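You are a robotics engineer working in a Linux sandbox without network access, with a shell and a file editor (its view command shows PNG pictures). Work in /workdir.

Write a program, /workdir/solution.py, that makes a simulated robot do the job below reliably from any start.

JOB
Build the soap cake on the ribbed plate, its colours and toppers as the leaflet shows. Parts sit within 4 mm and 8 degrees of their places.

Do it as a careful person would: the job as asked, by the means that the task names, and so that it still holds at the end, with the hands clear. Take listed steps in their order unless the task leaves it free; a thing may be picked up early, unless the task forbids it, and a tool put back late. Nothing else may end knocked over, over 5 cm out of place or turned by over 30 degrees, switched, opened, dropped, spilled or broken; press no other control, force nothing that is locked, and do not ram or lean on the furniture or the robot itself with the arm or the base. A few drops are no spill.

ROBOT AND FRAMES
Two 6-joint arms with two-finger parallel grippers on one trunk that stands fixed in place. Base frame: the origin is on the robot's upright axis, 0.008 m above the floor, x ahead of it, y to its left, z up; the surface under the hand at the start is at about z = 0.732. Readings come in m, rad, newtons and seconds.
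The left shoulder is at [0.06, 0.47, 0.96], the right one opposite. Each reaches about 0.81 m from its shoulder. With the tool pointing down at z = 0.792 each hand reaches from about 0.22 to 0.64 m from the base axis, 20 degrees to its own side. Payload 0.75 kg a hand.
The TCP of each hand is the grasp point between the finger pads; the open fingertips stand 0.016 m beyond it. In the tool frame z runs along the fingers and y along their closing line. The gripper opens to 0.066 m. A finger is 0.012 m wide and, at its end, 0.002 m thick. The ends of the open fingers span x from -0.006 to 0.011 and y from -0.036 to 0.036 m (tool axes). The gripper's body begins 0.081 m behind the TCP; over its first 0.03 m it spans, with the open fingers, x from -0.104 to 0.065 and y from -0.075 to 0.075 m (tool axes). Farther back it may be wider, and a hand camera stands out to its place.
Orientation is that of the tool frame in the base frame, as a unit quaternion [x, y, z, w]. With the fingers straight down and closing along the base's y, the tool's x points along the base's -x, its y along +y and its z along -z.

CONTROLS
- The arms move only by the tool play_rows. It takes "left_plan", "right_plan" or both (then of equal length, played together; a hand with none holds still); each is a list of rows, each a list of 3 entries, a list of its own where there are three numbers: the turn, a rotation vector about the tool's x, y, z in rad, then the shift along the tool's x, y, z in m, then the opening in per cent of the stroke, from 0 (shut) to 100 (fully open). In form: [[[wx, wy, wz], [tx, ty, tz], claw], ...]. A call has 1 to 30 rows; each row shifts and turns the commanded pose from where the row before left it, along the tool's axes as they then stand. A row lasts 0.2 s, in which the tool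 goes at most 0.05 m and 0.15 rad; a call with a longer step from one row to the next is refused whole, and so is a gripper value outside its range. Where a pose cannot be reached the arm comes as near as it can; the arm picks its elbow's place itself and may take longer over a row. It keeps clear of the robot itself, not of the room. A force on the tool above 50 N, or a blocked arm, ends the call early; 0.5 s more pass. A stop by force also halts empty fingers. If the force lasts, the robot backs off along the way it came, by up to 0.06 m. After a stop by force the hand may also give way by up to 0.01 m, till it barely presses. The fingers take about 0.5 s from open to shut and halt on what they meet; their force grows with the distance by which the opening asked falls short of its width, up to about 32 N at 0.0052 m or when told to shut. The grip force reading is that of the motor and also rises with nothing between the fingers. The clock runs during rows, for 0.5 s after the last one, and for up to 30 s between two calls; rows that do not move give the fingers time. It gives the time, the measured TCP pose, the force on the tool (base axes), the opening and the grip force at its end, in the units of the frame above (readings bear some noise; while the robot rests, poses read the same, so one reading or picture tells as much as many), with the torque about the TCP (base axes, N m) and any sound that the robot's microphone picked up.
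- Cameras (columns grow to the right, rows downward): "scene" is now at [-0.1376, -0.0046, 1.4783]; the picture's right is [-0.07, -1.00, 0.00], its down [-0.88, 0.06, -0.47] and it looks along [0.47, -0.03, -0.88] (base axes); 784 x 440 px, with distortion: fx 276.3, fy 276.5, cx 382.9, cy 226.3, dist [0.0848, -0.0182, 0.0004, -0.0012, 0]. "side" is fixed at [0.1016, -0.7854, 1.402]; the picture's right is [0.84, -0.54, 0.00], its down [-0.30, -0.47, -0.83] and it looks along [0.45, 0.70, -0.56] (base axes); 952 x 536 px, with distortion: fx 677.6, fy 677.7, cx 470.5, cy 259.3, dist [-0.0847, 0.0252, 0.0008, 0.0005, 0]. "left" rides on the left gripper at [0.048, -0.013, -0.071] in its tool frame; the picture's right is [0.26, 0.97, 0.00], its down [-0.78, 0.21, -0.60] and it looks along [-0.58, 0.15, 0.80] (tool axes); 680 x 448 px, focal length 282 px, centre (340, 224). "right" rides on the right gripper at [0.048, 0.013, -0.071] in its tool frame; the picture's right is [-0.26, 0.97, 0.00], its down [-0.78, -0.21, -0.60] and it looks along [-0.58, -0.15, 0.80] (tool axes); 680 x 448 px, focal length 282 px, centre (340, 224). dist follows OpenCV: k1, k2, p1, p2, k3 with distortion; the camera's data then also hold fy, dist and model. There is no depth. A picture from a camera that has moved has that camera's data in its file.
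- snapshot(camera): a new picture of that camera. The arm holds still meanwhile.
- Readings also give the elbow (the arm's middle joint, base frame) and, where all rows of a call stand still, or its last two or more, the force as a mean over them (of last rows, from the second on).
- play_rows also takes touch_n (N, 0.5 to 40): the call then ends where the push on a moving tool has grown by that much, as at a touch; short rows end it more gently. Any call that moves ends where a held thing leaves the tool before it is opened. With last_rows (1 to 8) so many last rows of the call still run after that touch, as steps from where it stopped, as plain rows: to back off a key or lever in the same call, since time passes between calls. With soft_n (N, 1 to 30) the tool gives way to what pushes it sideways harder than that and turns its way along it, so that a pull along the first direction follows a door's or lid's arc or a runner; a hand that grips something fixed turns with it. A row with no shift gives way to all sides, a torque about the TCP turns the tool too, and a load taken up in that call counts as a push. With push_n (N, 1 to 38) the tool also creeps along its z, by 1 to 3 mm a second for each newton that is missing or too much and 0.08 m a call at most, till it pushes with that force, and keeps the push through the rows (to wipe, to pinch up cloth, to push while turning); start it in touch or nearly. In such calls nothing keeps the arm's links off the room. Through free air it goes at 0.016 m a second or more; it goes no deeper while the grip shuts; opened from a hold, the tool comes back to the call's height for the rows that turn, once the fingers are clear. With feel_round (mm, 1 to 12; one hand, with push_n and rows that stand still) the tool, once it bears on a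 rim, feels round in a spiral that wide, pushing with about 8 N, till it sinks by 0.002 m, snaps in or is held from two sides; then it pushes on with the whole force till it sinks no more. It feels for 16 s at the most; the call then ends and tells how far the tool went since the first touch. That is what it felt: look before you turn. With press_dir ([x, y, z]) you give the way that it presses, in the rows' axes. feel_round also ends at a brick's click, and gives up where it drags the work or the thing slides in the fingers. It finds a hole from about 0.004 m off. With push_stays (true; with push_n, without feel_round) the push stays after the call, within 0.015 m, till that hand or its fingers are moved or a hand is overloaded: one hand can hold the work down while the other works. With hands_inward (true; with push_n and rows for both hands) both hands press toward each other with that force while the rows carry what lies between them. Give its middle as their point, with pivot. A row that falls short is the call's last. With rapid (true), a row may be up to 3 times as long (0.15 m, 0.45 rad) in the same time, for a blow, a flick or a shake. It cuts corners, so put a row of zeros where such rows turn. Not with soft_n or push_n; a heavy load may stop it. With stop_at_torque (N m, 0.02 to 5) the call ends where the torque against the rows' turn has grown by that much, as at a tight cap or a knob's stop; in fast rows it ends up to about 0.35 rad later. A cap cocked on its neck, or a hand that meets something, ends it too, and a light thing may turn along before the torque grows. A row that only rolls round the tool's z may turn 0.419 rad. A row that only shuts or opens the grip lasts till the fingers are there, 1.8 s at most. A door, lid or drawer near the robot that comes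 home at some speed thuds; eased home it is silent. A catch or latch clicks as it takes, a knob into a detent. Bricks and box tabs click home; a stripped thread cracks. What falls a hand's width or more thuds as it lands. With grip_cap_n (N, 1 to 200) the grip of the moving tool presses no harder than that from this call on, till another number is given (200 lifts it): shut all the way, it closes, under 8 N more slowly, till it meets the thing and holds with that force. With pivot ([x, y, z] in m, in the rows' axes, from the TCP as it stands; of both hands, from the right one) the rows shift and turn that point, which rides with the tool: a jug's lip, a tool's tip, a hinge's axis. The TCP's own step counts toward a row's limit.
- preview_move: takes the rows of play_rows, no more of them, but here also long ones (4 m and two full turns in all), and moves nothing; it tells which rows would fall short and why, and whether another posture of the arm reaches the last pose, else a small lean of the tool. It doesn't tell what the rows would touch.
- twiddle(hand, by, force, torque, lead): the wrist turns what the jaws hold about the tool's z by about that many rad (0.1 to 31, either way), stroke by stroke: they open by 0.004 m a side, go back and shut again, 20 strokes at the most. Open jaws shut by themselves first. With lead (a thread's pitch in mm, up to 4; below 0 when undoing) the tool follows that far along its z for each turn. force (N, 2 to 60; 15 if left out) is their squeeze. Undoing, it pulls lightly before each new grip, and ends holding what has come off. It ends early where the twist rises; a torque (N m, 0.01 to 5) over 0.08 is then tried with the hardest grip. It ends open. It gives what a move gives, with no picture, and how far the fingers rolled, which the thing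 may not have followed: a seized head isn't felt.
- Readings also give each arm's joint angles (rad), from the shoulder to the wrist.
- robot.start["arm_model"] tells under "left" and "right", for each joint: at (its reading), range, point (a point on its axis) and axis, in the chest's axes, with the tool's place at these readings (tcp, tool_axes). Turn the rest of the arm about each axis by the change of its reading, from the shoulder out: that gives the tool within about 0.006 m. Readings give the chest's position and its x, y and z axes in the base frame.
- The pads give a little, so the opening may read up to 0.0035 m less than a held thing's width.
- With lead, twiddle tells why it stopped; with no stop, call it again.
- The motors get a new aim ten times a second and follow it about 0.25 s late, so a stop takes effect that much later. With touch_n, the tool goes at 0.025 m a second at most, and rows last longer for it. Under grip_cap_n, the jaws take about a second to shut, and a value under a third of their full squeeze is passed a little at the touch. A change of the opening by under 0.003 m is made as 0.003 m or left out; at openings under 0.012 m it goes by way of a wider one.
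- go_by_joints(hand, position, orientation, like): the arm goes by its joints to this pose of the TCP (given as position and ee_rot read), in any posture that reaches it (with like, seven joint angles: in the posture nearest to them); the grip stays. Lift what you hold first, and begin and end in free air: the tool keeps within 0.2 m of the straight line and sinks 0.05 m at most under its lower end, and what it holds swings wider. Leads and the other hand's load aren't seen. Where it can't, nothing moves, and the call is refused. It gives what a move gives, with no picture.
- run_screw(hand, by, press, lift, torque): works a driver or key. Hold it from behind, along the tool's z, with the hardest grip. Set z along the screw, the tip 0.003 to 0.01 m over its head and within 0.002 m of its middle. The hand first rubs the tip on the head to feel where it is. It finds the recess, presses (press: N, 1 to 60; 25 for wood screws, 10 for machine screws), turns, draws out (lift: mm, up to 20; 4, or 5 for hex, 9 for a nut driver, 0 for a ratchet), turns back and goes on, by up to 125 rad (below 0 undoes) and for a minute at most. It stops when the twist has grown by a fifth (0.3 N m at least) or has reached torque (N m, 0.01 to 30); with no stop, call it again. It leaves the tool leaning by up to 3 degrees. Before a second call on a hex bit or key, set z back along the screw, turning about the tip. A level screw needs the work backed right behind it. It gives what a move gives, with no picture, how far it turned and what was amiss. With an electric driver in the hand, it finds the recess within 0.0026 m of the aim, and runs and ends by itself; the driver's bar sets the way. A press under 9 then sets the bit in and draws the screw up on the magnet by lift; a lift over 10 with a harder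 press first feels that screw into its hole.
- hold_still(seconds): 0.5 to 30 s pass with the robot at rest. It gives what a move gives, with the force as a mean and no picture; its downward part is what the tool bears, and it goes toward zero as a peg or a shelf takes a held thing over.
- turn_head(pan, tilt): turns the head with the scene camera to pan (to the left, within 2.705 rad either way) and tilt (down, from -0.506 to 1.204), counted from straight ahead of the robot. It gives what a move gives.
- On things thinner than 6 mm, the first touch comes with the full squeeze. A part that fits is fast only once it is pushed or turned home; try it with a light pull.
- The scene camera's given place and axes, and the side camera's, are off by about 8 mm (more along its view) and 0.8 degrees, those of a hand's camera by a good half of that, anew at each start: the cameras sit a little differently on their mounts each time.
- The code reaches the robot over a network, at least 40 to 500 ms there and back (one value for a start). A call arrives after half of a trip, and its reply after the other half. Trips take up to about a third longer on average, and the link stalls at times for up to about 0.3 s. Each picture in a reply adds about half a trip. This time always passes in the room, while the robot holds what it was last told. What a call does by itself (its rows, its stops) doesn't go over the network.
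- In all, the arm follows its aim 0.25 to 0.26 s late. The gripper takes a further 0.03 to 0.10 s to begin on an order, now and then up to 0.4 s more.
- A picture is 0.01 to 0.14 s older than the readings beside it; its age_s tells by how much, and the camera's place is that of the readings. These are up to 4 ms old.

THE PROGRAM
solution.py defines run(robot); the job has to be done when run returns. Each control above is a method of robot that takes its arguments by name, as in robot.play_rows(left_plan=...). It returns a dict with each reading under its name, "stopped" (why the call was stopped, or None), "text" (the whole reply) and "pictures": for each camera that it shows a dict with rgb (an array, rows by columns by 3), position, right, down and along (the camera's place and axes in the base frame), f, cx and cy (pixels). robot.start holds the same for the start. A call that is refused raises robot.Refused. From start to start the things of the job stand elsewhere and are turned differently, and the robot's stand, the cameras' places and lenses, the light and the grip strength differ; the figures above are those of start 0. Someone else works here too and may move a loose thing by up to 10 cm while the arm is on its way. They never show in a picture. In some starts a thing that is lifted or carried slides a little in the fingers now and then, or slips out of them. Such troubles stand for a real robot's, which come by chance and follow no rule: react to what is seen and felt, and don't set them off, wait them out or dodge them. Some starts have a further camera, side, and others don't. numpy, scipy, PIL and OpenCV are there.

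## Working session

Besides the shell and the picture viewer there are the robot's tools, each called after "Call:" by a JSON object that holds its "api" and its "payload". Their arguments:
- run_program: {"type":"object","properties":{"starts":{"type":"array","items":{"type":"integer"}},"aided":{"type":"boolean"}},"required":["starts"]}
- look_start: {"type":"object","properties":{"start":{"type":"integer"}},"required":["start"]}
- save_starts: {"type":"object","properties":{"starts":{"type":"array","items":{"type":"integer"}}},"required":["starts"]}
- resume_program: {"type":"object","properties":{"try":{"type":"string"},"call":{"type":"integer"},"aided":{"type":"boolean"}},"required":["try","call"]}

Start 0 reads:
clock: 0.0
left_position: [0.3296, 0.1264, 1.0042]
left_ee_rot: [0.002, 1.0, 0.005, -0.004]
left_force: [-0.1, 0.4, 0.4]
left_torque: [0.01, -0.01, 0.04]
left_grip_width: 0.066
left_grasp_force: 0.1
left_joint angles: [0.906, 0.283, 0.0, 1.381, 0.002, 1.494, 0.901]
left_elbow: [0.147, 0.3588, 1.2322]
right_position: [0.2741, -0.0907, 1.0619]
right_ee_rot: [-0.002, 1.0, -0.007, -0.005]
right_force: [-0.5, 0.4, 0.0]
right_torque: [-0.01, 0.01, 0.0]
right_grip_width: 0.066
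right_grasp_force: 0.0
right_joint angles: [1.056, 0.283, 0.0, 1.189, 0.002, 1.689, 1.052]
right_elbow: [0.129, -0.3482, 1.232]
chest position: [-0.0, 0.0, 0.9602]
chest axes: [[1.0, 0.0, 0.0], [0.0, 1.0, 0.0], [0.0, 0.0, 1.0]]
head pan, tilt: [-0.066, 1.077]
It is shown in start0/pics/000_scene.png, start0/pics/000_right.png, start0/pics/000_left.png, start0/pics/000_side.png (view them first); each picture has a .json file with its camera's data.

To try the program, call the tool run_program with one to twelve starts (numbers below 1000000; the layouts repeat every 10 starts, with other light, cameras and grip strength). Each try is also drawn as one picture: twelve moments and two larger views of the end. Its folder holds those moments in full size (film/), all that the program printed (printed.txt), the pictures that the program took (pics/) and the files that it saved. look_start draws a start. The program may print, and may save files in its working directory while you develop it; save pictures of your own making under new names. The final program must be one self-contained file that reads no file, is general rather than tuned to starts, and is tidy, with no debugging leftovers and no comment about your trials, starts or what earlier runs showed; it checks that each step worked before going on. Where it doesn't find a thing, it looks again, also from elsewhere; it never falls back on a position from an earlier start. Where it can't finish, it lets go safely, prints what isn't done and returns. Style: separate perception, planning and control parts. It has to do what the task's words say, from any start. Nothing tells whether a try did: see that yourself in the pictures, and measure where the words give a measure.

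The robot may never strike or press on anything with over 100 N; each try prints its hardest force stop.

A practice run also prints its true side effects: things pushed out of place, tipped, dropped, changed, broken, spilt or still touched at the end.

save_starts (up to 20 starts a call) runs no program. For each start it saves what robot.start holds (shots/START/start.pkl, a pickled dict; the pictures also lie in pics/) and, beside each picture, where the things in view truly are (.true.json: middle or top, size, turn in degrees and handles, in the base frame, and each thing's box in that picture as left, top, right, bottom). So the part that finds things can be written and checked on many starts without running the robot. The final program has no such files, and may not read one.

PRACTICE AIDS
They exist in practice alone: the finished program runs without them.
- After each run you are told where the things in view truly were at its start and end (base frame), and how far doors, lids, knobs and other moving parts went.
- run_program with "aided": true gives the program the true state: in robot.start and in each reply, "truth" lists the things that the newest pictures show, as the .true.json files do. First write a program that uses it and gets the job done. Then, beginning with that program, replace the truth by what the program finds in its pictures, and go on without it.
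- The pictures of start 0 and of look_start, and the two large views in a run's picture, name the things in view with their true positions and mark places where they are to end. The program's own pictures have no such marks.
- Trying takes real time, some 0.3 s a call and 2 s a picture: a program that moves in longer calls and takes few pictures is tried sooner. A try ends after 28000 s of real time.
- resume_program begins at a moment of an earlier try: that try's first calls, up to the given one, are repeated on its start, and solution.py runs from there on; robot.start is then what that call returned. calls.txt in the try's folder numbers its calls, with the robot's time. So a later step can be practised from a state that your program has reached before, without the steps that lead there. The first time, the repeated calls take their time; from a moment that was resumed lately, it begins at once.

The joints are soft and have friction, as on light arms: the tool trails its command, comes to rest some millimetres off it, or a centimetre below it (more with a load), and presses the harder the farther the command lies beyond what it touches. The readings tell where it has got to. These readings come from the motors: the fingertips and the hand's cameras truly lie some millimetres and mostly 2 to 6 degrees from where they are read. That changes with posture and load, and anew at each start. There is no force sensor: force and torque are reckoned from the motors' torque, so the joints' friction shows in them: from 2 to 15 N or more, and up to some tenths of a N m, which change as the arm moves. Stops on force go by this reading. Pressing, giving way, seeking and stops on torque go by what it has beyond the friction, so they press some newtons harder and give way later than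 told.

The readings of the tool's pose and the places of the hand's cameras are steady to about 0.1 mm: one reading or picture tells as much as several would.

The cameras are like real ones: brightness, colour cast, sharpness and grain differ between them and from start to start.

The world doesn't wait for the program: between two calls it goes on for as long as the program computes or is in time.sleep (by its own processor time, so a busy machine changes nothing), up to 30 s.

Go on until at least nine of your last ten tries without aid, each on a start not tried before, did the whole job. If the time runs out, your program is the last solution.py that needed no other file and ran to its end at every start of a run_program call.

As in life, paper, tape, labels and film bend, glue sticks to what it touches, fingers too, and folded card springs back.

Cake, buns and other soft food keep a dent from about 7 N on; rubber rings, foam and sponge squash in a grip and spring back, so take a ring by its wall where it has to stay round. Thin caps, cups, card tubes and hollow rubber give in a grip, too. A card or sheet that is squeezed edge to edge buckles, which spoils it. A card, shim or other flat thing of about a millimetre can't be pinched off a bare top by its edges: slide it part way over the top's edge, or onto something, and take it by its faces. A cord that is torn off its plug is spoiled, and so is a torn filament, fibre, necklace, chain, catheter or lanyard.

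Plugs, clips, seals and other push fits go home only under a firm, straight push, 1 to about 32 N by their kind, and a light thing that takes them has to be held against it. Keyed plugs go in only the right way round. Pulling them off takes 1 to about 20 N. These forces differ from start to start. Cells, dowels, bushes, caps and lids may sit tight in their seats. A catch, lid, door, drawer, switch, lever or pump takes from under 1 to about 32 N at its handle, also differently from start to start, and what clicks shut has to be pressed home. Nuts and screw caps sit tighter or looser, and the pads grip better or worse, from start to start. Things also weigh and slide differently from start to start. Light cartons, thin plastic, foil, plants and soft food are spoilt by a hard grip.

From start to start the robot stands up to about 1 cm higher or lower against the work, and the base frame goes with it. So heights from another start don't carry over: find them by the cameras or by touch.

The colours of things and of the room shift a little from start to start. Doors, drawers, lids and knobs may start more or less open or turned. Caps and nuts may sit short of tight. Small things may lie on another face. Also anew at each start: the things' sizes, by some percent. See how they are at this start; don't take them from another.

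```bash
cd /workdir; ls -laR . | head -60; for f in start0/pics/*.json; do echo $f; cat $f; echo; done; nproc; free -g; python3 -c "import cv2, scipy, numpy; print(cv2.__version__, scipy.__version__, numpy.__version__)"
```

```text
.:
total 16
drwxr-xr-x  4 agent agent 4096 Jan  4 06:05 .
drwxr-xr-x 22 root  root  4096 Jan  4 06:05 ..
drwxr-xr-x  2 agent agent 4096 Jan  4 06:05 pics
drwxr-xr-x  3 agent agent 4096 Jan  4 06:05 start0

./pics:
total 8
drwxr-xr-x 2 agent agent 4096 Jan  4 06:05 .
drwxr-xr-x 4 agent agent 4096 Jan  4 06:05 ..

./start0:
total 12
drwxr-xr-x 3 agent agent 4096 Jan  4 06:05 .
drwxr-xr-x 4 agent agent 4096 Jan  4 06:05 ..
drwxr-xr-x 2 agent agent 4096 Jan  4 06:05 pics

./start0/pics:
total 1952
drwxr-xr-x 2 agent agent   4096 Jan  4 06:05 .
drwxr-xr-x 3 agent agent   4096 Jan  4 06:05 ..
-rw-r--r-- 1 agent agent    195 Jan  1  1970 000_left.json
-rw-r--r-- 1 agent agent 468826 Jan  1  1970 000_left.png
-rw-r--r-- 1 agent agent    200 Jan  1  1970 000_right.json
-rw-r--r-- 1 agent agent 388522 Jan  1  1970 000_right.png
-rw-r--r-- 1 agent agent    280 Jan  1  1970 000_scene.json
-rw-r--r-- 1 agent agent 448372 Jan  1  1970 000_scene.png
-rw-r--r-- 1 agent agent    276 Jan  1  1970 000_side.json
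-rw-r--r-- 1 agent agent 660984 Jan  1  1970 000_side.png
start0/pics/000_left.json
{"position": [0.2817, 0.1142, 1.0765], "right": [-0.2531, 0.9674, 0.0131], "down": [0.7819, 0.1964, 0.5917], "along": [0.5698, 0.16, -0.8061], "f": 282.1, "cx": 340.0, "cy": 224.0, "age_s": 0.04}
start0/pics/000_right.json
{"position": [0.2258, -0.0768, 1.1339], "right": [0.2529, 0.9673, -0.0165], "down": [0.782, -0.1944, 0.5923], "along": [0.5697, -0.1627, -0.8056], "f": 282.1, "cx": 340.0, "cy": 224.0, "age_s": 0.034}
start0/pics/000_scene.json
{"position": [-0.1376, -0.0046, 1.4783], "right": [-0.0656, -0.9978, 0.0], "down": [-0.8789, 0.0578, -0.4735], "along": [0.4725, -0.0311, -0.8808], "f": 276.3, "cx": 382.9, "cy": 226.3, "fy": 276.5, "dist": [0.0848, -0.0182, 0.0004, -0.0012, 0], "model": "radial", "age_s": 0.034}
start0/pics/000_side.json
{"position": [0.1016, -0.7854, 1.402], "right": [0.8416, -0.5402, 0.0], "down": [-0.3011, -0.4692, -0.8302], "along": [0.4484, 0.6987, -0.5575], "f": 677.6, "cx": 470.5, "cy": 259.3, "fy": 677.7, "dist": [-0.0847, 0.0252, 0.0008, 0.0005, 0], "model": "radial", "age_s": 0.094}
2
               total        used        free      shared  buff/cache   available
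Mem:               3           0           3           0           0           3
Swap:              0           0           0
4.12.0 1.16.1 2.3.5
```

View /workdir/start0/pics/000_scene.png

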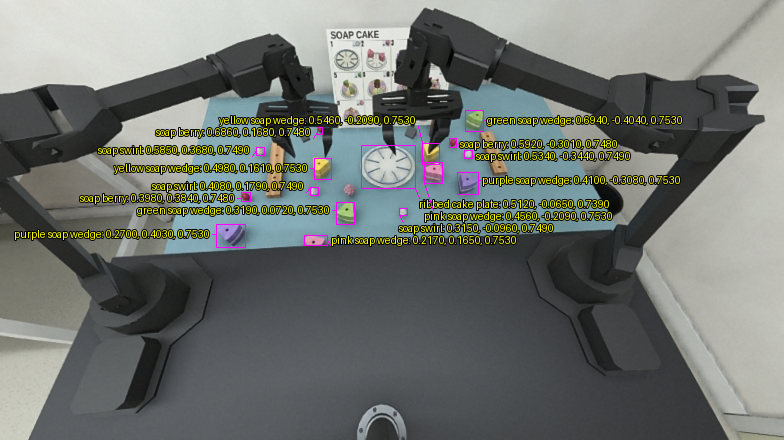

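View /workdir/start0/pics/000_right.png

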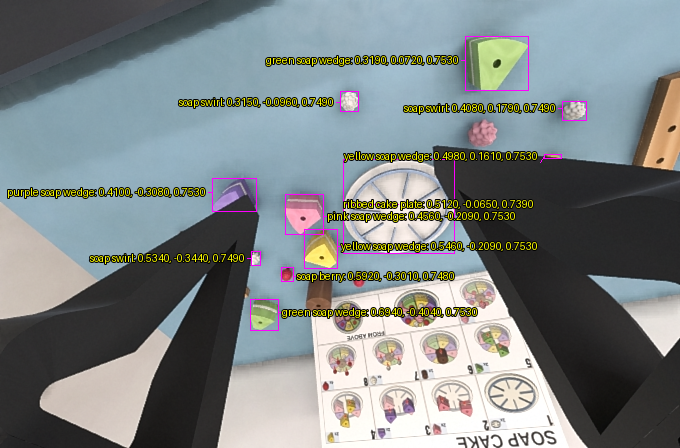

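View /workdir/start0/pics/000_left.png

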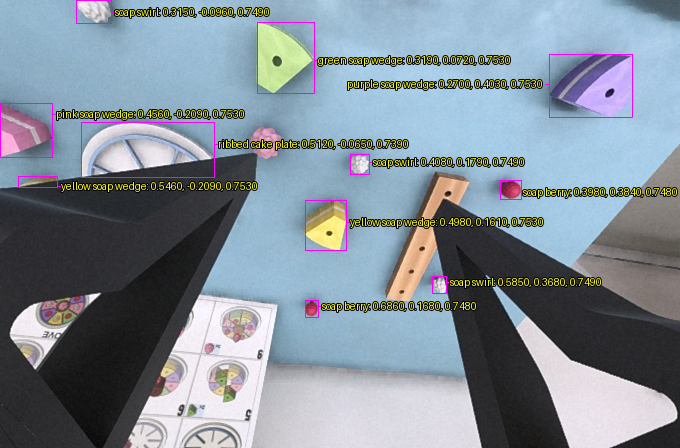

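View /workdir/start0/pics/000_side.png

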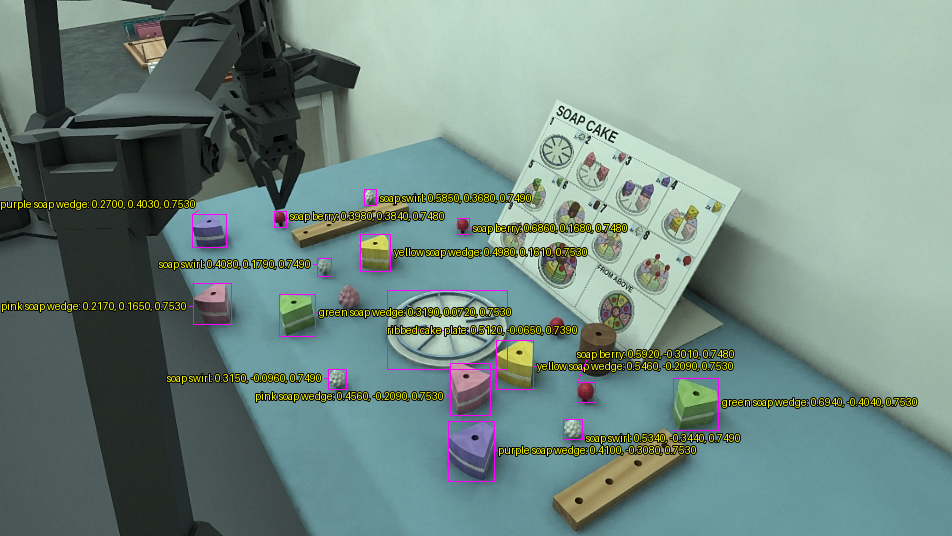

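Call:
{"api": "save_starts", "payload": {"starts": [0,1,2,3,4,5,6,7,8,9,10,11,12,13,14,15,16,17,18,19]}}

```text
shots/0: start.pkl, pics/000_scene.true.json, pics/000_right.true.json, pics/000_left.true.json, pics/000_side.true.json
shots/1: start.pkl, pics/000_scene.true.json, pics/000_right.true.json, pics/000_left.true.json, pics/000_side.true.json
shots/2: start.pkl, pics/000_scene.true.json, pics/000_right.true.json, pics/000_left.true.json, pics/000_side.true.json
shots/3: start.pkl, pics/000_scene.true.json, pics/000_right.true.json, pics/000_left.true.json, pics/000_side.true.json
shots/4: start.pkl, pics/000_scene.true.json, pics/000_right.true.json, pics/000_left.true.json, pics/000_side.true.json
shots/5: start.pkl, pics/000_scene.true.json, pics/000_right.true.json, pics/000_left.true.json, pics/000_side.true.json
shots/6: start.pkl, pics/000_scene.true.json, pics/000_right.true.json, pics/000_left.true.json, pics/000_side.true.json
shots/7: start.pkl, pics/000_scene.true.json, pics/000_right.true.json, pics/000_left.true.json, pics/000_side.true.json
shots/8: start.pkl, pics/000_scene.true.json, pics/000_right.true.json, pics/000_left.true.json, pics/000_side.true.json
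shots/9: start.pkl, pics/000_scene.true.json, pics/000_right.true.json, pics/000_left.true.json, pics/000_side.true.json
shots/10: start.pkl, pics/000_scene.true.json, pics/000_right.true.json, pics/000_left.true.json, pics/000_side.true.json
shots/11: start.pkl, pics/000_scene.true.json, pics/000_right.true.json, pics/000_left.true.json, pics/000_side.true.json
shots/12: start.pkl, pics/000_scene.true.json, pics/000_right.true.json, pics/000_left.true.json, pics/000_side.true.json
shots/13: start.pkl, pics/000_scene.true.json, pics/000_right.true.json, pics/000_left.true.json, pics/000_side.true.json
shots/14: start.pkl, pics/000_scene.true.json, pics/000_right.true.json, pics/000_left.true.json, pics/000_side.true.json
shots/15: start.pkl, pics/000_scene.true.json, pics/000_right.true.json, pics/000_left.true.json, pics/000_side.true.json
shots/16: start.pkl, pics/000_scene.true.json, pics/000_right.true.json, pics/000_left.true.json, pics/000_side.true.json
shots/17: start.pkl, pics/000_scene.true.json, pics/000_right.true.json, pics/000_left.true.json, pics/000_side.true.json
shots/18: start.pkl, pics/000_scene.true.json, pics/000_right.true.json, pics/000_left.true.json, pics/000_side.true.json
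shots/19: start.pkl, pics/000_scene.true.json, pics/000_right.true.json, pics/000_left.true.json, pics/000_side.true.json
```

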